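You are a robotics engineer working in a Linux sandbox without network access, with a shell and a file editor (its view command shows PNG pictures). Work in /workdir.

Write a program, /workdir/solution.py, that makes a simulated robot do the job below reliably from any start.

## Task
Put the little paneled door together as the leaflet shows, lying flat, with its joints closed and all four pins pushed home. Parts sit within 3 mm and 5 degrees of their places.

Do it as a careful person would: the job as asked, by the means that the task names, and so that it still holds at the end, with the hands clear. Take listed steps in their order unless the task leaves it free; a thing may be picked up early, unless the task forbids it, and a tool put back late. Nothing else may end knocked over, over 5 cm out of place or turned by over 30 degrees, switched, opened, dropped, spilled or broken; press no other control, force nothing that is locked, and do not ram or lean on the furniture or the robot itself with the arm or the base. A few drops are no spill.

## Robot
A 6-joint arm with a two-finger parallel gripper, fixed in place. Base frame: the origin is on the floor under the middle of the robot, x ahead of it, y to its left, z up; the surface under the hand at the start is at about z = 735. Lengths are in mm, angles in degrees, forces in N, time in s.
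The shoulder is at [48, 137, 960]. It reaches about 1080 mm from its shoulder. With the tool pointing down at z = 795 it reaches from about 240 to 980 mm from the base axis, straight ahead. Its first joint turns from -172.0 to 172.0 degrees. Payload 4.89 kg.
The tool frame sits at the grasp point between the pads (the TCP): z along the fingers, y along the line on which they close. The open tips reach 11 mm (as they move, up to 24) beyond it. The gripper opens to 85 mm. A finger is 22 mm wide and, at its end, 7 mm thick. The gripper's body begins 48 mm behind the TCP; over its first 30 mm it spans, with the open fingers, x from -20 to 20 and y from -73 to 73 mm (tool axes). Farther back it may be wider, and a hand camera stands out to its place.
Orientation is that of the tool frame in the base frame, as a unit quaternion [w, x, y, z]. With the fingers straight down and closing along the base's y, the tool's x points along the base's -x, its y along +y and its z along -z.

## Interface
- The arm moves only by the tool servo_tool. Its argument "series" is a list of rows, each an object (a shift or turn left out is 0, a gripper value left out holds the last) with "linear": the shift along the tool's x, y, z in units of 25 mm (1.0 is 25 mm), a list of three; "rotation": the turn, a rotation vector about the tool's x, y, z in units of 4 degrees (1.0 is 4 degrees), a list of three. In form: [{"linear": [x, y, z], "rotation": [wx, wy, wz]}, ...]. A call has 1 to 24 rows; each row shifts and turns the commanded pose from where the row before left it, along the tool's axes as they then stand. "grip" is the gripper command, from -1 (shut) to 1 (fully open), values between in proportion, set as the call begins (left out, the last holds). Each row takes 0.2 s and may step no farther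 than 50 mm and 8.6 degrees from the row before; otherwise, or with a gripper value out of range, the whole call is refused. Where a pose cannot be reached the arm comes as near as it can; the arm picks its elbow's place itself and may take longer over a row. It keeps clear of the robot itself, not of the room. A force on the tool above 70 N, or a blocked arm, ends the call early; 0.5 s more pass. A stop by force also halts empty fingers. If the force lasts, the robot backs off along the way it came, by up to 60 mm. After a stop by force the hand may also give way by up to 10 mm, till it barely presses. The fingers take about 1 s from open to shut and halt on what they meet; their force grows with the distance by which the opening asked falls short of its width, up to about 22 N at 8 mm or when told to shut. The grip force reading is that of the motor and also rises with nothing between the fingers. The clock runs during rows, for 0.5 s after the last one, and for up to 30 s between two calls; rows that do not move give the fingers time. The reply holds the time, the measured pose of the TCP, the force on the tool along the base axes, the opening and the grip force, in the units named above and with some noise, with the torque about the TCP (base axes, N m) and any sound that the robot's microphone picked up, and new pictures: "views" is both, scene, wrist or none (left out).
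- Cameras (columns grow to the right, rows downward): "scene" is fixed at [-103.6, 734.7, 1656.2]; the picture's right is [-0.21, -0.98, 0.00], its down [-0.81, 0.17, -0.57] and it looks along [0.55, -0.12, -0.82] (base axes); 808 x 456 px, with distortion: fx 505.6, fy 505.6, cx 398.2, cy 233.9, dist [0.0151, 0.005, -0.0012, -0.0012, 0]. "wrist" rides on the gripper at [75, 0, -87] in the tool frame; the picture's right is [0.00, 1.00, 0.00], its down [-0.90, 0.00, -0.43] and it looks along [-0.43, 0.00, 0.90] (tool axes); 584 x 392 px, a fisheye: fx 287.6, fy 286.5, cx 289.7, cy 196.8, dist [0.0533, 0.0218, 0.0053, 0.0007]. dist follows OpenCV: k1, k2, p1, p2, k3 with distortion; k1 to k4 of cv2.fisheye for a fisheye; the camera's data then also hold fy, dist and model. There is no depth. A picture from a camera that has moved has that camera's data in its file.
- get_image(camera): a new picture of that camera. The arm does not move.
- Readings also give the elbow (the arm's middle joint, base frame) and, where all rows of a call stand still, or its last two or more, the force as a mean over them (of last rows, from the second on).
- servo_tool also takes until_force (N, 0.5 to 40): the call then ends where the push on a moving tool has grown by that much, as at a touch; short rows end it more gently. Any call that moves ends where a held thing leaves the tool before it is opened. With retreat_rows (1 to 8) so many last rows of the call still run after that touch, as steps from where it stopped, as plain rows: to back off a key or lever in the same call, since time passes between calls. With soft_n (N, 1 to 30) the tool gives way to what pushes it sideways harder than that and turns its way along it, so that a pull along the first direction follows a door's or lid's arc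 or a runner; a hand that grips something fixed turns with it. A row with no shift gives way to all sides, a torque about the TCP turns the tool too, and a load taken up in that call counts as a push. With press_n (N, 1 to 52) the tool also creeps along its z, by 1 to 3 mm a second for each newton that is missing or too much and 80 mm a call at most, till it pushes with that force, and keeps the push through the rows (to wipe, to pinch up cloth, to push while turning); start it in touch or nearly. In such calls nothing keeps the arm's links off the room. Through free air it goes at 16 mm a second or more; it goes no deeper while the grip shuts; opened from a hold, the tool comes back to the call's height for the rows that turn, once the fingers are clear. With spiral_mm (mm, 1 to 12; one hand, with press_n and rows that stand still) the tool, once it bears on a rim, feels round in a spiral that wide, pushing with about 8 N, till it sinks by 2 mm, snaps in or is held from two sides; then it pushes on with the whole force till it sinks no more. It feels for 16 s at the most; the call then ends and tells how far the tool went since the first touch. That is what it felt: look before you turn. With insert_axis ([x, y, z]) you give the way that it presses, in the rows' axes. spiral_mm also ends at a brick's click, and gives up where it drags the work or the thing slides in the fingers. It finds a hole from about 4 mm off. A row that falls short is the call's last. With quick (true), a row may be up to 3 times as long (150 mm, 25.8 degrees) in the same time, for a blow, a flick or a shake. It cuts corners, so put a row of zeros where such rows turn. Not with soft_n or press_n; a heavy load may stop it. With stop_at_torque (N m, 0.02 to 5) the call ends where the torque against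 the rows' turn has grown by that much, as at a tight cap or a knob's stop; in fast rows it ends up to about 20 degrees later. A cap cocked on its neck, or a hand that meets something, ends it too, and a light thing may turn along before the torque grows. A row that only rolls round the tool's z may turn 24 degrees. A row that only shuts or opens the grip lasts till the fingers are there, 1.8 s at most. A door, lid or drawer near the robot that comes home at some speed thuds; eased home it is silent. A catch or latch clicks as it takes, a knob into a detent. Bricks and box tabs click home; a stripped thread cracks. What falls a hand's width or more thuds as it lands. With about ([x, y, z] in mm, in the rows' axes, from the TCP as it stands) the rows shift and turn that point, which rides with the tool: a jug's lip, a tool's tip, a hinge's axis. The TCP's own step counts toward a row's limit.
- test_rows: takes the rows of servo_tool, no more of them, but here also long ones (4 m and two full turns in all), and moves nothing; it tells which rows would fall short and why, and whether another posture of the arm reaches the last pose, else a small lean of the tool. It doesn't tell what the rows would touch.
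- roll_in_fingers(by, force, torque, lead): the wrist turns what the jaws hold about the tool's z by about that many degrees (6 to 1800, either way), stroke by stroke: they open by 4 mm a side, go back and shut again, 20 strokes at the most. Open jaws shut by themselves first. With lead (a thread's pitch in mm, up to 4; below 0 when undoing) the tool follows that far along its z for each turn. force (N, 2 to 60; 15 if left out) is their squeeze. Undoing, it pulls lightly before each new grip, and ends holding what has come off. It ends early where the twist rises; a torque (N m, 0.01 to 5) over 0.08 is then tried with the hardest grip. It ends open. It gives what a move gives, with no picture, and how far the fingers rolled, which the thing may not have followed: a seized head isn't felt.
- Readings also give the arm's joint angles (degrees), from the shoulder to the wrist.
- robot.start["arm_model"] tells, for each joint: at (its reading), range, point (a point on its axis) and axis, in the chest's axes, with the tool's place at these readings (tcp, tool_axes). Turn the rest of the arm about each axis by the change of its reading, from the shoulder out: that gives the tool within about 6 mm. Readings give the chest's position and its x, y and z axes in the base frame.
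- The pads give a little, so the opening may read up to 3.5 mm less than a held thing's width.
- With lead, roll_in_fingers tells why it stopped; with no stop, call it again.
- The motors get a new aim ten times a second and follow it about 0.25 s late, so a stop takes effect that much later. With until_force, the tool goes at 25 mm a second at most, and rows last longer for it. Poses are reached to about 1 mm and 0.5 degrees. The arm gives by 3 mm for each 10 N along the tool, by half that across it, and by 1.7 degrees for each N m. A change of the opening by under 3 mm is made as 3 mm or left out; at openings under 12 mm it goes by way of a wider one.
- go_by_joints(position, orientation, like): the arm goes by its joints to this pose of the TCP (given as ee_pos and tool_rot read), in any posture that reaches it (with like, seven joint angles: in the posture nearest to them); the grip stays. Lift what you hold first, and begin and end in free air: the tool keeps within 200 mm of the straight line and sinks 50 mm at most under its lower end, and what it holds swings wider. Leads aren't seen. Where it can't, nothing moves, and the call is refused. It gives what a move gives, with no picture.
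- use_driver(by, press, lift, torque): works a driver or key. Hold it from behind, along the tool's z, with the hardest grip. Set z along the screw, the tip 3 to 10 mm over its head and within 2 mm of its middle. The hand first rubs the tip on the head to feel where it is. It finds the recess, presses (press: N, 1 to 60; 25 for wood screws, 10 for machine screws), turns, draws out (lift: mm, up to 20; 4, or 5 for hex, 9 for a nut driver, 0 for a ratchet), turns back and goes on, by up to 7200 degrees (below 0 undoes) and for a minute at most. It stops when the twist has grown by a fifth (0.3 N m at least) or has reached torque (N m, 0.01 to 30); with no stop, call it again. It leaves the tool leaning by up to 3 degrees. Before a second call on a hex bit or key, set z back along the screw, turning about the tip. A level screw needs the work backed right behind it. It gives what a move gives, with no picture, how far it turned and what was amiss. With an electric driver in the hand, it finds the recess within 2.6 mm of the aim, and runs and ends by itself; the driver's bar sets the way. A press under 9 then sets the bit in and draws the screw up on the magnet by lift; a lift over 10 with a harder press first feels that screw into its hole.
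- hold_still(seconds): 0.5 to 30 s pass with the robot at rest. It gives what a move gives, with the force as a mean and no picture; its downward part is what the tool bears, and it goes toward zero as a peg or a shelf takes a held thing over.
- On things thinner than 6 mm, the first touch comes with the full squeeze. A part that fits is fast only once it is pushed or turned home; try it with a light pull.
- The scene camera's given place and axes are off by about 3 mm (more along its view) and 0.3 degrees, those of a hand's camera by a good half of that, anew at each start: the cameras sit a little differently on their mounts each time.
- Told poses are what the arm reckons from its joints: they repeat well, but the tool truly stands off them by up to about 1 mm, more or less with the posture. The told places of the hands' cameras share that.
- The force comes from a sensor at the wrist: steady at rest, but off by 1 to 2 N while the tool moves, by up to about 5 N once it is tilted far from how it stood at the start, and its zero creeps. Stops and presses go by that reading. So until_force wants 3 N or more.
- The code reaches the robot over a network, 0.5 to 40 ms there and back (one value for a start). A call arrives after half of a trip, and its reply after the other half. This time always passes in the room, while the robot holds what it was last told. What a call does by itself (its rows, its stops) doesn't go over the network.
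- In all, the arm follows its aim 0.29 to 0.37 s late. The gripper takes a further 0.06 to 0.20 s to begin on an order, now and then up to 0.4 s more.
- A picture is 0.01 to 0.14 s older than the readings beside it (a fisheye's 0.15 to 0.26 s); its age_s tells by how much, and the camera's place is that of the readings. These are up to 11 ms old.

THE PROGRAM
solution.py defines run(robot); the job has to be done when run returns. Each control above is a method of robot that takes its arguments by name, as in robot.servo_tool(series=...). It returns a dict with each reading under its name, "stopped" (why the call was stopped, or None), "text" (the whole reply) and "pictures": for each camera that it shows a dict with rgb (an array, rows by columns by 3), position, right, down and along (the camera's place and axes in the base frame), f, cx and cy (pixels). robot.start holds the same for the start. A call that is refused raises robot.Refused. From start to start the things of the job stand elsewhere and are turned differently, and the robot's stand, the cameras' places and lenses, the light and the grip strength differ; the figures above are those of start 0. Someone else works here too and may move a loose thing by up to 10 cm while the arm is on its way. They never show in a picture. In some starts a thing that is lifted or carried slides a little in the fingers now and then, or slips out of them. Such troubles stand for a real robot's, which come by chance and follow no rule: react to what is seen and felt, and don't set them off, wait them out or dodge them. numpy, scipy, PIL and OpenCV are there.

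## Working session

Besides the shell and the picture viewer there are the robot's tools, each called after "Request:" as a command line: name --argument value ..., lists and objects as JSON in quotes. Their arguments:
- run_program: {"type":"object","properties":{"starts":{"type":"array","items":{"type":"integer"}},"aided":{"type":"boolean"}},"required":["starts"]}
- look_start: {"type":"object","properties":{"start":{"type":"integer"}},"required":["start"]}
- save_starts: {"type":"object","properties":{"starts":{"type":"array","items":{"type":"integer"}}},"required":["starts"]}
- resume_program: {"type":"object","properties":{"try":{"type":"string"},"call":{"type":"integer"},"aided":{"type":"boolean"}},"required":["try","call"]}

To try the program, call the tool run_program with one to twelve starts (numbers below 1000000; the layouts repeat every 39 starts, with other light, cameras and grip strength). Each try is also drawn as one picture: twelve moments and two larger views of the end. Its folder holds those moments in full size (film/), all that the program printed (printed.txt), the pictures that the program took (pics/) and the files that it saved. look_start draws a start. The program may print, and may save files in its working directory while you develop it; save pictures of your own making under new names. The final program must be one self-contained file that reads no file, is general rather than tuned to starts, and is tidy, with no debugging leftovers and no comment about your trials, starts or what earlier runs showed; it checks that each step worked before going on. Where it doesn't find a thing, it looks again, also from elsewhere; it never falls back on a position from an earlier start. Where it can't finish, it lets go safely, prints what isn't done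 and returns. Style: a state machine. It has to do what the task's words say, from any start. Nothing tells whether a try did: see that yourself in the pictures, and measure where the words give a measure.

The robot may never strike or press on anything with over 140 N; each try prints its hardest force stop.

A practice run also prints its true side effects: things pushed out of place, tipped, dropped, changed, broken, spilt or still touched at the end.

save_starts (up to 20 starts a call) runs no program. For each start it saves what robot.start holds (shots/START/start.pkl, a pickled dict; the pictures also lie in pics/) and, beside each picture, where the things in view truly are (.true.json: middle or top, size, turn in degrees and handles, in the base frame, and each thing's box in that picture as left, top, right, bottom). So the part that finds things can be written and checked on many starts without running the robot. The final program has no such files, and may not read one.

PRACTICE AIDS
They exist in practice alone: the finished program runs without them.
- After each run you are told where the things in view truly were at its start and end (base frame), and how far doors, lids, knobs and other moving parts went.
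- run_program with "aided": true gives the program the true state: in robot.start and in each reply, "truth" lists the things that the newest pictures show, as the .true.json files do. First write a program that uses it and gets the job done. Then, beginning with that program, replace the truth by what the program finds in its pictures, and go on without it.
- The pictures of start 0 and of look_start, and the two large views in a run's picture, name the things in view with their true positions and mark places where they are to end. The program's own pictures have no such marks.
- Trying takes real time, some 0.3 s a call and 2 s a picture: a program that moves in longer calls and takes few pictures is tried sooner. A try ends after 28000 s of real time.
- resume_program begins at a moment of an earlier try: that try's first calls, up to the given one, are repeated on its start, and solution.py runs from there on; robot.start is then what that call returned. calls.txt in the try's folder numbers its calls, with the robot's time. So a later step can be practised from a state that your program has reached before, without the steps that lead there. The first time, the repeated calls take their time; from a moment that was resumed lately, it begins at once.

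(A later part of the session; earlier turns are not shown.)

```bash
cd /workdir && ls && wc -l src/*.py && cat build.sh
```

```text
__pycache__
build.sh
cam.py
dev.py
dev_survey.py
hinge.json
lay.py
lib.py
mont.py
pics
runs
shots
sim.py
solution.py
src
start0
t1.py
t10.py
t11.py
t12.py
t13.py
t14.py
t15.py
t16.py
t17.py
t2.py
t3.py
t4.py
t5.py
t6.py
t7.py
t8.py
t9.py
v
  163 src/10_geometry.py
  185 src/20_arm.py
  152 src/30_camera.py
  276 src/40_things.py
   46 src/45_door.py
  313 src/50_bench.py
  244 src/60_planner.py
  218 src/70_hands.py
  254 src/80_job.py
 1851 total
#!/bin/bash
cd /workdir; cat src/*.py > build_out.py
```

```bash
cd /workdir && cat src/10_geometry.py src/20_arm.py
```

```text
"""Puts the paneled door together in the order of its leaflet.

Lengths are in mm, angles in degrees, forces in N.  The door's frame sits under the middle of
the hinge stile: x along the stile, y towards the batten behind it, z up from the bench.
"""
import enum
import functools
import itertools

import cv2
import numpy as np
from scipy.spatial import ConvexHull
from scipy.spatial.transform import Rotation


class Setback(Exception):
    """A step did not go as meant; the state machine looks again and tries anew."""


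# ----------------------------------------------------------------------------------------------
# Geometry
# ----------------------------------------------------------------------------------------------

UP = np.array([0.0, 0.0, 1.0])


def rotation(vector):
    return Rotation.from_rotvec(vector, degrees=True).as_matrix()


def rotation_vector(matrix):
    return Rotation.from_matrix(matrix).as_rotvec(degrees=True)


def about_z(angle):
    c, s = np.cos(np.radians(angle)), np.sin(np.radians(angle))
    return np.array([[c, -s, 0.0], [s, c, 0.0], [0.0, 0.0, 1.0]])


def heading(vector):
    return np.degrees(np.arctan2(vector[1], vector[0]))


def wrap(angle, period=360.0):
    return (angle + period / 2) % period - period / 2


def norm(vectors):
    return np.linalg.norm(vectors, axis=-1)


def unit(vectors):
    return vectors / (norm(vectors)[..., None] + 1e-12)


class Pose:
    """A rigid frame.  Called with points of its own, it gives them in its parent's frame."""

    def __init__(self, p, axes=None):
        self.p = np.array(p, float)
        self.axes = np.eye(3) if axes is None else axes

    def __call__(self, points):
        return np.asarray(points, float) @ self.axes.T + self.p

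    def __mul__(self, other):
        return Pose(self(other.p), self.axes @ other.axes)

    def local(self, points):
        return (np.asarray(points, float) - self.p) @ self.axes

    def inverse(self):
        return Pose(-self.p @ self.axes, self.axes.T)

    def nudged(self, step):
        """Shifted by step[:3] and turned by step[3:], both along its own axes."""
        return self * Pose(step[:3], rotation(step[3:]))

    @property
    def yaw(self):
        return heading(self.axes[:, 0])

    @property
    def tilt(self):
        return np.degrees(np.arccos(np.clip(self.axes[2, 2], -1.0, 1.0)))


def flat(x, y, z=0.0, yaw=0.0):
    return Pose([x, y, z], about_z(yaw))


class Hand(Pose):
    """A pose of the tool with its closing line level.

    With no lean the fingers point down and the camera looks out towards yaw; a positive lean
    swings the fingertips out that way too.
    """

    def __init__(self, p, yaw, lean=0.0):
        c, s = np.cos(np.radians(lean)), np.sin(np.radians(lean))
        super().__init__(p, about_z(yaw) @ np.array([[-c, 0.0, s], [0.0, 1.0, 0.0], [-s, 0.0, -c]]))
        self.turn, self.lean = yaw, lean

    def shifted(self, by):
        return Hand(self.p + by, self.turn, self.lean)

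    def backed(self, distance):
        return self.shifted(-distance * self.axes[:, 2])

    def placing(self, point, target):
        """The same attitude, with a point of the tool's frame at the target."""
        return self.shifted(target - self(point))

    def at_height(self, z):
        return Hand([self.p[0], self.p[1], z], self.turn, self.lean)

    def carried(self, source, target):
        """Where the hand is once the thing it holds has gone from one level pose to another."""
        turn = target.yaw - source.yaw
        return Hand(target.p + about_z(turn) @ (self.p - source.p), self.turn + turn, self.lean)


def box(x, y, z):
    """The corners of a box; each argument is a range, or a half width about zero."""
    spans = [s if isinstance(s, tuple) else (-s, s) for s in (x, y, z)]
    return np.array(list(itertools.product(*spans)), float)


def ring(x, y, z, radius, count=20):
    angles = np.linspace(0, 2 * np.pi, count, endpoint=False)
    return np.stack([x + radius * np.cos(angles), y + radius * np.sin(angles), np.full(count, z)], 1)


def turned(*profile):
    """Points round a turned body on the z axis, from (height, radius) pairs."""
    return np.vstack([ring(0, 0, z, radius) for z, radius in profile])


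def lattice(x, y, z, pitch):
    """Points that fill a box, given as for box()."""
    spans = [s if isinstance(s, tuple) else (-s, s) for s in (x, y, z)]
    ticks = [np.linspace(a, b, int(np.ceil(abs(b - a) / pitch)) + 1) for a, b in spans]
    return np.stack(np.meshgrid(*ticks, indexing="ij"), -1).reshape(-1, 3)


class Solid:
    """A convex body, as its corner points and as the planes that bound it."""

    def __init__(self, *points):
        self.points = np.vstack(points)
        planes = np.unique(ConvexHull(self.points).equations.round(5), axis=0)
        self.normals, self.offsets = planes[:, :3], planes[:, 3]

    def distance(self, points):
        """How far the points are outside it, at least; below zero inside."""
        return (points @ self.normals.T + self.offsets).max(-1)

    def entry(self, eye, points):
        """Where the lines from eye through the points enter it (1 is at the point), or infinity."""
        rate = (points - eye) @ self.normals.T
        at = -(self.normals @ eye + self.offsets) / np.where(abs(rate) < 1e-9, 1e-9, rate)
        first = np.where(rate < 0, at, -np.inf).max(-1)
        return np.where(first < np.where(rate >= 0, at, np.inf).min(-1), first, np.inf)


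# ----------------------------------------------------------------------------------------------
# The arm
# ----------------------------------------------------------------------------------------------

FULL_OPENING = 85.0
CAMERA_PLACE = np.array([75.0, 0.0, -87.0])


def tip_reach(opening):
    """How far the fingertips stand out beyond the TCP."""
    return np.interp(opening, [0, 14, 25, 40, 55, 70, 85], [24.0, 24.1, 23.9, 22.3, 19.8, 16.0, 10.5])


def grip_command(opening):
    return float(np.clip(2 * opening / FULL_OPENING - 1, -1, 1))


def line(start, goal, pace):
    """Evenly spaced hands from start to goal, at most pace (mm) and 7 degrees apart."""
    turn, lean = goal.turn - start.turn, goal.lean - start.lean
    count = int(np.ceil(max(norm(goal.p - start.p) / pace, np.hypot(turn, lean) / 7.0, 1.0)))
    return [Hand(start.p + f * (goal.p - start.p), start.turn + f * turn, start.lean + f * lean)
            for f in np.arange(1, count + 1) / count]


class Kinematics:
    """Tells which poses the arm reaches with its elbow up."""

    STRETCH = 0.988
    ROLL_LIMIT = 166.0

    def __init__(self, start):
        model = start["arm_model"]
        points, axes = np.array(model["point"], float), np.array(model["axis"], float)
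        side = axes[1]

        def link(a, b):
            return norm(np.cross(points[b] - points[a], side))

        self.base = points[0] + start["chest position"]
        self.length = link(1, 3) + link(3, 4)
        self.offset = (points[5] - points[0]) @ side
        self.wrist = abs((points[6] - points[5]) @ axes[5])
        self.tool = abs((np.array(model["tcp"]) - points[5]) @ axes[6])

    def bearing(self, p):
        """The heading of the arm's plane when it reaches for p."""
        d = np.asarray(p)[:2] - self.base[:2]
        return heading(d) - np.degrees(np.arcsin(min(1.0, self.offset / norm(d))))

    def wrist_points(self, hand):
        """The wrist's two joints and the forearm's end, from the tool inwards."""
        along = hand.axes[:, 2]
        outer = hand.p - self.tool * along
        side = about_z(self.bearing(outer))[:, 1]
        inner = outer - self.wrist * unit(np.cross(along, side))
        return np.array([outer, inner, inner - self.offset * side])

    def solve(self, hand):
        """How far the arm is stretched (1 is straight) and the roll of its last joint."""
        outer, inner, forearm = self.wrist_points(hand)
        x, y, _ = (outer - inner) @ hand.axes
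        return norm(forearm - self.base) / self.length, np.degrees(np.arctan2(y, -x))

    def reaches(self, hand):
        stretch, roll = self.solve(hand)
        return 0.2 < stretch < self.STRETCH and abs(roll) < self.ROLL_LIMIT

    def unwound(self, hand):
        """The same pose, with the yaw counted the way that the last joint can turn to it."""
        bearing = self.bearing(hand.p - self.tool * hand.axes[:, 2])
        middle = bearing - self.solve(hand)[1]
        return Hand(hand.p, middle + wrap(hand.turn - middle), hand.lean)


class Arm:
    """Moves the tool.  Rows count from the commanded pose, which is tracked by a Kalman filter."""

    MAX_ROWS = 24
    REST = {"linear": [0.0, 0.0, 0.0]}
    SCATTER = np.diag([0.4, 0.4, 0.4, 0.15, 0.15, 0.15]) ** 2

    def __init__(self, robot):
        self.robot = robot
        self.kinematics = Kinematics(robot.start)
        self.pads = Pose([0, 0, 0])
        self.read(robot.start)
        self.command = self.pose
        self.doubt = 4 * self.SCATTER
        self.aim = self.hand

    def read(self, reply):
        w, x, y, z = reply["tool_rot"]
        self.reply = reply
        self.pose = Pose(reply["ee_pos"], Rotation.from_quat([x, y, z, w]).as_matrix()) * self.pads
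        self.opening = reply["opening"]
        self.force = np.array(reply["wrist_force"], float)

    def centre_on_pads(self, offset):
        """From now on poses are those of the true middle between the pads, offset along the tool's y."""
        self.pads = Pose([0, offset, 0])
        self.command = self.command * self.pads
        self.aim = self.aim.shifted(offset * self.aim.axes[:, 1])
        self.read(self.reply)

    @property
    def hand(self):
        """The measured pose as a Hand."""
        axes = self.pose.axes
        yaw = heading(axes[:, 1]) - 90
        lean = np.degrees(np.arctan2(axes[:, 2] @ about_z(yaw)[:, 0], -axes[2, 2]))
        return self.kinematics.unwound(Hand(self.pose.p, yaw, lean))

    def move(self, *goals, pace=35.0, guard=None, opening=None):
        """Goes through the goals in straight lines.  Returns False if it was stopped on the way."""
        path, last = [], self.aim
        for goal in goals:
            goal = self.kinematics.unwound(goal)
            path += line(last, goal, pace) + [goal] * (len(goals) > 1)
            last = goal
        options = {} if guard is None else {"until_force": guard}
        if opening is not None:
            options["grip"] = grip_command(opening)
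        return all(self.send(path[i:i + self.MAX_ROWS], options)
                   for i in range(0, len(path), self.MAX_ROWS))

    def send(self, path, options):
        rows, last = [], self.command
        for pose in path:
            step = self.pads * last.inverse() * pose * self.pads.inverse()
            rows.append({"linear": (step.p / 25).tolist(),
                         "rotation": (rotation_vector(step.axes) / 4).tolist()})
            last = pose
        start = self.command
        self.read(self.robot.servo_tool(series=rows, **options))
        stopped = bool(self.reply["stopped"])
        self.aim = path[-1]
        if stopped:
            self.aim = self.stopping_place(path)
        self.track(start, stopped)
        return not stopped

    def stopping_place(self, path):
        """The commanded pose after a stop: on the path, as far along as the tool got."""
        nearest = min(path, key=lambda pose: norm(pose.p - self.pose.p)
                      + norm(rotation_vector(pose.axes.T @ self.pose.axes)))
        way = unit(path[-1].p - self.command.p)
        aim = nearest.shifted(way * ((self.pose.p - nearest.p) @ way))
        strayed = norm(aim.p - self.pose.p) > 2 or norm(rotation_vector(aim.axes.T @ self.pose.axes)) > 1
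        return self.hand if strayed else aim

    def track(self, start, stopped):
        carry = np.eye(6)
        carry[:3, 3:] = np.radians(np.cross(self.aim.p - start.p, np.eye(3)))
        self.doubt = carry @ self.doubt @ carry.T + self.SCATTER * (1.0 if stopped else 0.01)
        miss = np.r_[self.pose.p - self.aim.p, rotation_vector(self.pose.axes @ self.aim.axes.T)]
        if norm(miss[:3]) > 3:
            self.doubt = self.doubt + 100 * self.SCATTER
        gain = self.doubt @ np.linalg.inv(self.doubt + self.SCATTER)
        drift = gain @ miss
        self.doubt = (np.eye(6) - gain) @ self.doubt
        self.command = Pose(self.aim.p + drift[:3], rotation(drift[3:]) @ self.aim.axes)

    def settle(self, goal):
        """Goes to a pose in free air and trims what the joints' stiction leaves."""
        self.move(goal)
        for _ in range(2):
            miss = goal.p - self.pose.p
            if norm(miss[:2]) < 0.45:
                break
            self.move(self.aim.shifted(0.7 * miss))

    def grip(self, opening):
        """Works the fingers with the arm at rest."""
        self.read(self.robot.servo_tool(series=[self.REST], grip=grip_command(opening)))

    def holds(self, width):
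        return width - 4.5 < self.opening < width + 2.5 and self.reply["gripper_force"] > 8

    def picture(self):
        """A wrist picture taken at rest."""
        self.read(self.robot.servo_tool(series=[self.REST], views="wrist"))
        return self.reply["pictures"]["wrist"]
```

```bash
cd /workdir && cat src/30_camera.py src/40_things.py
```

```text
# ----------------------------------------------------------------------------------------------
# Pictures
# ----------------------------------------------------------------------------------------------

MAT_COLOUR = np.array([150.0, 170.0, 140.0], np.float32)


def ramp(values, low, high):
    return np.clip((values - low) / (high - low), 0.0, 1.0)


def gripper_solids(opening):
    """Convex pieces that cover what the wrist camera sees of the gripper."""
    half, tip = opening / 2, tip_reach(opening)
    finger = [box(11, (half, half + 7.5), (tip - 38, tip)),
              box(9, (half + 3, half + 13.5), (tip - 45, tip - 3)),
              box(14, (half, half + 28), (tip - 58, tip - 40)),
              np.vstack([box(18, (half - 2, half + 31), (tip - 60, tip - 50)), box(20, (8, 52), (-80, -70))])]
    return [box(30, 47, (-90, -60))] + finger + [piece * [1, -1, 1] for piece in finger]


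def mat_colour(rgb):
    """The colour of the green mat in a picture, which sets its white balance and exposure."""
    colours = cv2.resize(rgb, None, fx=0.2, fy=0.2, interpolation=cv2.INTER_AREA).reshape(-1, 3)
    colours = colours[colours.min(1) > 40]
    green = colours[:, 1] / np.sqrt(colours[:, 0] * colours[:, 2]) - 0.6 * abs(np.log(colours[:, 0] / colours[:, 2]))
    tint = unit(np.median(colours[green >= np.percentile(green, 94)], 0))
    return np.percentile(colours[norm(unit(colours) - tint) < 0.04], 65, axis=0)


class View:
    """A picture with its camera, split into layers that tell the materials apart."""

    def __init__(self, picture, tool=None, opening=None, mount=None):
        axes = np.array([picture[name] for name in ("right", "down", "along")], float).T
        self.told = Pose(picture["position"], Rotation.from_matrix(axes).as_matrix())
        self.focal = np.array([picture["f"], picture["fy"]], float)
        self.centre = np.array([picture["cx"], picture["cy"]], float)
        self.distortion = np.array(picture["dist"], float)
        self.fisheye = picture["model"] == "fisheye"
        self.tool, self.opening = tool, opening
        rgb = np.asarray(picture["rgb"], np.float32)
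        self.layers = self.split(rgb * (MAT_COLOUR / mat_colour(rgb)).astype(np.float32))
        self.correct(mount)

    def correct(self, mount):
        """Applies the camera's place on its mount, if that is known; slack is the error left, in mm."""
        self.frame, self.slack = (self.told, 3.0) if mount is None else (self.told.nudged(mount), 0.6)
        self.clear = np.pad(np.ones(np.subtract(self.layers["warm"].shape, 6), np.float32), 3)
        if self.tool is not None:
            for solid in gripper_solids(self.opening):
                self.paint(self.clear, self.tool(solid), 0.0, rim=7 if mount is None else 3)

    @staticmethod
    def split(rgb):
        """The first four layers are for edges; the others run from 0 to 1."""
        red, green, blue = cv2.split(cv2.GaussianBlur(rgb, (0, 0), 0.7))
        warm = red - green + 0.3 * (red - blue)
        light = 0.6 * red + 0.4 * green
        dim = red - 1.8 * green
        hue = (green - blue) / (np.maximum(red - blue, 0) + 8)
        return {
            "warm": warm, "light": light, "dim": dim, "black": -light,
            "dark": ramp(light, 175, 115),
            "wood": ramp(warm, -5, 30) * ramp(light, 110, 170),
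            "pale": ramp(light, 165, 230) * ramp((red - blue) / (red + 1), 0.30, 0.17),
            "walnut": ramp(dim, -125, -90) * ramp(red - green, 2, 14) * ramp(hue, 0.62, 0.45),
            "brass": ramp(blue / (green + 1), 0.58, 0.42) * ramp(green, 80, 110),
            "mat": ramp((green - np.maximum(red, blue)) / (green + 1), 0.02, 0.07),
            "foreign": np.maximum(ramp(warm, 25, 45), ramp(light, 60, 40)),
        }

    def project(self, points):
        x, y, z = np.moveaxis(self.frame.local(points), -1, 0)
        k = self.distortion
        if self.fisheye:
            radius = np.hypot(x, y) + 1e-9
            angle = np.minimum(np.arctan2(radius, z), 1.6)
            scale = angle * np.polyval([k[3], k[2], k[1], k[0], 1.0], angle ** 2) / radius
            a, b = x * scale, y * scale
        else:
            a, b = x / np.maximum(z, 1.0), y / np.maximum(z, 1.0)
            r2 = np.minimum(a * a + b * b, 2.0)
            scale = np.polyval([k[4], k[1], k[0], 1.0], r2)
            a, b = (a * scale + 2 * k[2] * a * b + k[3] * (r2 + 2 * a * a),
                    b * scale + 2 * k[3] * a * b + k[2] * (r2 + 2 * b * b))
        return np.stack([a, b], -1) * self.focal + self.centre

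    def outline(self, solid, pitch):
        """Points along the silhouette of a convex solid, each with the direction of its edge.

        They run so that the solid lies to the right of the direction in the picture.
        """
        local = self.frame.local(solid)
        plane = local[:, :2] / np.maximum(local[:, 2:], 5.0)
        corners = solid[cv2.convexHull(plane.astype(np.float32), returnPoints=False)[:, 0]]
        edges = np.roll(corners, -1, 0) - corners
        counts = np.maximum(np.rint(norm(edges) / pitch).astype(int), 1)
        edge = np.repeat(np.arange(len(edges)), counts)
        along = (np.arange(len(edge)) - (np.cumsum(counts) - counts)[edge] + 0.5) / counts[edge]
        return corners[edge] + along[:, None] * edges[edge], unit(edges)[edge]

    def paint(self, canvas, solid, value, rim=0):
        """Fills a convex solid's silhouette, grown by rim pixels."""
        if self.frame.local(solid)[:, 2].max() < 5:
            return
        points, _ = self.outline(solid, 2.0)
        polygon = [np.rint(16 * self.project(points)).astype(np.int32)]
        cv2.fillPoly(canvas, polygon, value, shift=4)
        if rim:
            cv2.polylines(canvas, polygon, True, value, thickness=2 * rim, shift=4)

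    @staticmethod
    def read(image, pixels):
        """An image's values at the pixels; zero outside it."""
        rows = np.ascontiguousarray(pixels, np.float32).reshape(-1, pixels.shape[-2], 2)
        if not rows.size:
            return np.zeros(pixels.shape[:-1], np.float32)
        return cv2.remap(image, rows, None, cv2.INTER_LINEAR).reshape(pixels.shape[:-1])

    def sample(self, layer, points):
        """A layer's values at points of the room, and which of them the gripper leaves in view."""
        pixels = self.project(points)
        return self.read(self.layers[layer], pixels), self.read(self.clear, pixels) > 0.99

    def edges(self, layer, points, ways, span):
        """Looks within span pixels across an outline for the steepest fall of a layer.

        Gives the outward normals in the picture, the offsets of the falls along them, their
        strengths, and which of the points are in view.
        """
        pixels = self.project(points)
        tangents = unit(self.project(points + 0.3 * ways) - pixels)
        normals = np.stack([tangents[:, 1], -tangents[:, 0]], 1)
        steps = np.arange(-span - 1.5, span + 1.6, 0.5)
        across = pixels[:, None] + steps[:, None] * normals[:, None]
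        profile = sum(self.read(self.layers[layer], across + shift * tangents[:, None]) for shift in (-1, 0, 1)) / 3
        fall = profile[:, :-4] - profile[:, 4:]
        peaks = (fall[:, 1:-1] >= fall[:, :-2]) & (fall[:, 1:-1] > fall[:, 2:])
        best = np.argmax(peaks * fall[:, 1:-1] * (1 - 0.4 * (steps[3:-3] / span) ** 2), 1)
        row = np.arange(len(best))
        before, peak, after = (fall[row, best + i] for i in range(3))
        offsets = steps[3:-3][best] + 0.25 * (after - before) / np.maximum(2 * peak - before - after, 1e-3)
        seen = self.read(self.clear, across[:, [1, len(steps) // 2, -2]]).min(1) > 0.99
        return normals, offsets, peak * peaks[row, best], seen

    def gradient(self, points, normals):
        """How many pixels the points move along the normals for each mm along the room's axes."""
        moved = self.project(points[:, None] + 0.1 * np.eye(3)) - self.project(points)[:, None]
        return np.einsum("nij,nj->ni", moved, normals) / 0.1


# ----------------------------------------------------------------------------------------------
# The things on the bench
# ----------------------------------------------------------------------------------------------

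THICKNESS = 22.0
HOLE_RADIUS = 4.0
PIN_SHANK, PIN_LENGTH = 20.0, 33.0
PIN_HEAD = (PIN_SHANK + PIN_LENGTH) / 2
LEVEL, STANDING, SOCKETED, UPRIGHT = [0, 1, 5], [0, 1], [2], [0, 1, 2]
LEANING, PINCHED = [0, 1, 2, 3, 4], [0, 1, 2, 4]


class Thing:
    """A thing of some kind at a pose.

    freedom lists the steps of Pose.nudged that a fit may take.  slot is its place in the door,
    once it has been seen to sit there.  socket is the (thing, index) of the hole that a pin is in.
    """

    def __init__(self, kind, pose, freedom=LEVEL):
        self.kind, self.pose, self.freedom = kind, pose, freedom
        self.groove_evidence = 0.0
        self.slot = self.socket = None
        self.likeness = None

    def distance(self, points):
        local = self.pose.local(points)
        return np.min([solid.distance(local) for solid in self.kind.bodies], 0)

    def entry(self, eye, points):
        eye, points = self.pose.local(eye), self.pose.local(points)
        return np.min([solid.entry(eye, points) for solid in self.kind.bodies], 0)

    def mouth(self, index):
        return self.pose(self.kind.holes[index])

    @property
    def stance(self):
        """A level frame at its middle that turns with it."""
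        if self.kind is not PIN:
            return flat(*self.middle, self.pose.yaw)
        return flat(*self.middle, heading(self.pose.axes[:, 2]) if self.freedom is LEANING else 0.0)

    @property
    def bulk(self):
        return self.pose(self.kind.bulk)

    @property
    def middle(self):
        return self.pose([0, 0, PIN_HEAD if self.kind is PIN else THICKNESS / 2])


class Kind:
    """The shape and look of a sort of thing.

    Its frame lies on the bench under its middle, with x along its length.  edge names the layer
    in which its outline shows.  marks are (layer, points) pairs that must all be seen on it; the
    first is its main face.  It is the same again when turned by symmetry.
    """

    def __init__(self, name, solids, edge, marks, holes=(), fittings=(), symmetry=360):
        self.name, self.solids, self.edge, self.symmetry = name, solids, edge, symmetry
        self.bodies = list(solids) + list(fittings)
        self.holes = np.array(holes, float).reshape(-1, 3)
        self.marks = list(marks)
        if len(holes):
            self.marks.append(("dark", np.vstack([ring(*hole, 1.5, 4) for hole in self.holes])))
        corners = np.vstack([solid.points for solid in self.bodies])
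        self.size = corners.max(0)
        inner = lattice(*self.size[:2], (0, self.size[2]), self.size[0] / 12 + 3)
        self.bulk = np.vstack([corners, inner[Thing(self, flat(0, 0)).distance(inner) < 0.1]])


def face(x, y, z, pitch=10):
    return lattice(x, y, (z, z), pitch)


def both_ends(points):
    return np.vstack([points, points * [-1, 1, 1]])


def stile(name, mark, fittings=()):
    """The groove of a stile is on its -y side."""
    return Kind(name, [Solid(box(110, 20, (0, THICKNESS)))], "warm",
                [("wood", both_ends(face((22, 78), (-15, -3), THICKNESS))), mark],
                holes=[(90, -5, THICKNESS), (-90, -5, THICKNESS)], fittings=fittings)


def rail(name, drilled):
    """The one groove of a drilled rail is on its +y side."""
    tenon = np.vstack([box((45, 71), 13, (7.5, 14.5)), box((74, 74), 10, (9.5, 12.5))])
    marks = [("wood", face(38, 14, THICKNESS)), ("wood", both_ends(face((68, 68), 7, 14.5, 4)))]
    if not drilled:
        marks.append(("wood", both_ends(ring(60, 0, 14.5, 1.5, 4))))
    return Kind(name, [Solid(box(45, 20, (0, THICKNESS))), Solid(tenon), Solid(-tenon * [1, 1, -1])], "warm",
                marks, holes=[(60, 0, 14.5), (-60, 0, 14.5)] * drilled, symmetry=360 if drilled else 180)


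BATTEN = Kind("batten", [Solid(box(129, 12.7, (0, 14)))], "warm",
              [("wood", face(118, (3, 8), 14))], symmetry=180)
HINGE_STILE = stile("hinge stile", ("brass", both_ends(face((40, 60), (9, 15), 23, 5))))
KNOB_STILE = stile("knob stile", ("walnut", ring(0, 0, 43, 5, 8)), [Solid(turned((THICKNESS, 11), (43, 11)))])
END_RAIL = rail("end rail", True)
MIDDLE_RAIL = rail("middle rail", False)
PANEL = Kind("panel", [Solid(box(50, 30, (8, 14))), Solid(box(43, 23, (0, THICKNESS)))], "light",
             [("pale", face(37, 17, THICKNESS))], symmetry=180)
HOLDER = Kind("pin holder", [Solid(box(38, 38, (0, 30)))], "warm",
              [("wood", np.vstack([face(32, 5, 30), face(5, 32, 30)]))],
              holes=box(22, 22, (30, 30))[::2], symmetry=90)
PIN = Kind("pin", [Solid(turned((PIN_SHANK, 7), (PIN_LENGTH - 1.3, 7), (PIN_LENGTH, 5.7))),
                   Solid(turned((0, 2.3), (3, 3.7), (PIN_SHANK, 3.7)))],
           "dim", [("walnut", np.vstack([ring(0, 0, PIN_HEAD, 4.5, 8), turned((PIN_HEAD, 0))[:1]]))])
LEAFLET = Kind("leaflet", [Solid(box(210, (0, 193), (0, 0)), box(210, (95, 98), (265, 265)))], "light",
               [("pale", lattice(200, (1.5, 1.5), (4.5, 4.5), 15))])
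STOCK = {HINGE_STILE: 1, BATTEN: 1, KNOB_STILE: 1, HOLDER: 1, END_RAIL: 2, MIDDLE_RAIL: 1, PANEL: 2, PIN: 4}


def first_hit(view, points, things):
    """Where the lines of sight through the points first meet one of the things (1 is at the point)."""
    eye, hits = view.frame.p, np.full(len(points), np.inf)
    ways = unit(points - eye)
    for thing in things:
        if len(points) and norm(np.cross(thing.middle - eye, ways)).min() < norm(thing.kind.size):
            hits = np.minimum(hits, thing.entry(eye, points))
    return hits


def outline_fit(view, thing, others, span):
    """Compares a thing's outline and holes with a picture.

    Gives, for the outline points in view: the points, their offsets in pixels to the edges found,
    whether an edge was found, and View.gradient there.
    """
    kind, eye, found = thing.kind, view.frame.p, []
    distance = norm(thing.middle - eye)
    if view.frame.local(thing.middle)[2] < 0.35 * distance:
        return None
    pixel = distance / view.focal[0]
    curves = [(*view.outline(thing.pose(solid.points), max(3.5 * pixel, 2.0)), False) for solid in kind.solids]
    for hole in kind.holes:
        rim = ring(*hole, HOLE_RADIUS, 12)
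        curves.append((thing.pose(rim), unit(np.cross(UP, rim - hole)) @ thing.pose.axes.T, True))
    for points, ways, is_hole in curves:
        reach = min(span, 0.8 * HOLE_RADIUS / pixel) if is_hole else span
        normals, offsets, strengths, seen = view.edges("light" if is_hole else kind.edge, points, ways, max(reach, 2.0))
        gradient = view.gradient(points, normals)
        for gap in (1.5,) if is_hole else (1.5, 4.0):
            beside = points + gap * gradient / (gradient ** 2).sum(1)[:, None]
            in_front = 1 - 4.0 / distance
            seen &= first_hit(view, beside, others) > (in_front if is_hole or kind is PIN else 1e9)
            seen &= thing.entry(eye, beside) > (in_front if is_hole else 1e9)
        found.append((points[seen], offsets[seen], strengths[seen] > 12, gradient[seen]))
    return [np.concatenate(column) for column in zip(*found)]


def motion_terms(points, gradient, frame):
    """The change of the offsets for each unit of a step of the frame that carries the points."""
    turning = np.radians(np.cross(points - frame.p, gradient))
    return np.hstack([gradient @ frame.axes, turning @ frame.axes])


def trust(offsets, found, span):
    return found / (1 + (offsets / max(0.6, 0.3 * span)) ** 2) ** 2


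def refine(thing, views, others, spans=(7, 4, 2.5, 2.5), doubt=3.0):
    """Moves a thing until its outline lies on the edges in the pictures."""
    free = thing.freedom
    for span in spans:
        normal, pull = np.eye(len(free)) / doubt ** 2, np.zeros(len(free))
        for view in views:
            fit = outline_fit(view, thing, others, span)
            if fit:
                points, offsets, found, gradient = fit
                terms = motion_terms(points, gradient, thing.pose)[:, free]
                weighted = terms.T * trust(offsets, found, span)
                normal, pull = normal + weighted @ terms, pull + weighted @ offsets
        step = np.zeros(6)
        step[free] = np.linalg.solve(normal, pull)
        thing.pose = thing.pose.nudged(step)


def mark_scores(thing, views, others):
    """For each of a thing's marks: the mean of its layer there, and how much of it is in view."""
    scores = []
    for layer, points in thing.kind.marks:
        points, total, count = thing.pose(points), 0.0, 0
        for view in views:
            values, seen = view.sample(layer, points)
            seen &= first_hit(view, points, others) > 0.995
            if thing.kind is not PIN:
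                seen &= thing.entry(view.frame.p, points) > 0.98
            total, count = total + values[seen].sum(), count + seen.sum()
        scores.append((total / max(count, 1), count / len(points)))
    return scores


def likeness(thing, views, others):
    """How well the pictures bear a thing out, from 0 to 1, or None if they show too little of it."""
    marks = mark_scores(thing, views, others)
    if marks[0][1] < 0.5:
        return None
    scores = [min(1.0, 1.4 * value) for value, share in marks if share > 0.3]
    close = []
    for view in views:
        fit = outline_fit(view, thing, others, 2.5 + round(view.slack))
        if fit:
            _, offsets, found, gradient = fit
            close.append(found & (abs(offsets) < 0.9 + view.slack * norm(gradient)))
    if sum(map(len, close)) >= 8:
        scores.append(np.concatenate(close).mean())
    return min(scores)


def calibrate(things, views, spans=(8, 6, 4, 2.5, 2.5)):
    """Fits the things and the wrist camera's place on its mount together; gives the mount's step.

    Each picture may also be off by a little of its own, as the arm is in each posture.
    """
    sizes = np.cumsum([0, 6] + [3] * len(views) + [len(thing.freedom) for thing in things])
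    blocks = [np.arange(a, b) for a, b in zip(sizes, sizes[1:])]
    cameras = sizes[len(views) + 1]
    doubts = np.r_[2.0, 2.0, 2.0, 0.2, 0.2, 0.2, np.full(3 * len(views), 0.3), np.full(sizes[-1] - cameras, 5.0)]
    state = np.zeros(sizes[-1])
    for span in spans:
        normal, pull = np.diag(doubts ** -2), -state / doubts ** 2
        for view, own in zip(views, blocks[1:]):
            view.frame = view.told.nudged(state[:6])
            view.frame.p += state[own]
            for thing, block in zip(things, blocks[1 + len(views):]):
                fit = outline_fit(view, thing, [other for other in things if other is not thing], span)
                if fit:
                    points, offsets, found, gradient = fit
                    terms = np.hstack([-motion_terms(points, gradient, view.frame), -gradient,
                                       motion_terms(points, gradient, thing.pose)[:, thing.freedom]])
                    weighted = terms.T * trust(offsets, found, span) * (1.0 if thing.kind.edge == "warm" else 0.1)
                    index = np.r_[blocks[0], own, block]
                    normal[np.ix_(index, index)] += weighted @ terms
                    pull[index] += weighted @ offsets
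        change = np.linalg.solve(normal, pull)
        state[:cameras] += change[:cameras]
        for thing, block in zip(things, blocks[1 + len(views):]):
            step = np.zeros(6)
            step[thing.freedom] = change[block]
            thing.pose = thing.pose.nudged(step)
    for view in views:
        view.correct(state[:6])
    return state[:6]


def groove_evidence(rail, views, others):
    """Above zero if an end rail shows the dark band of a groove on its +y side and none on the other."""
    evidence = 0.0
    for view, side in itertools.product(views, (1, -1)):
        lip, groove = (rail.pose(lattice(36, (20 * side,) * 2, (z, z), 3)) for z in (5.5, 12))
        (bright, seen), (dark, _) = view.sample("light", lip), view.sample("light", groove)
        seen &= (first_hit(view, lip, others) > 0.99) & (bright > 10)
        facing = rail.pose.local(view.frame.p) * [1, side, 1] - [0, 20, 0]
        if view.slack < 1 and facing[1] > 0 and seen.sum() > 8:
            pixels = norm(view.project(groove) - view.project(lip)).mean() * facing[1] / norm(facing[:2])
            darkening = 1 - dark[seen].mean() / bright[seen].mean()
            evidence += side * ramp(pixels, 1.5, 4.0) * np.clip(darkening / 0.08, -1, 1)
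    return evidence


def pad_offset(view):
    """Where a picture shows the middle between the open pads, along the tool's y."""
    offsets = []
    for side in (1, -1):
        points = view.tool(lattice(8, (side * view.opening / 2,) * 2, (tip_reach(view.opening),) * 2, 2))
        ways = np.tile(-side * view.tool.axes[:, 0], (len(points), 1))
        normals, found, _, _ = view.edges("black", points, ways, 8)
        offsets.append(np.median(found / (view.gradient(points, normals) @ view.tool.axes[:, 1])))
    return np.mean(offsets)
```

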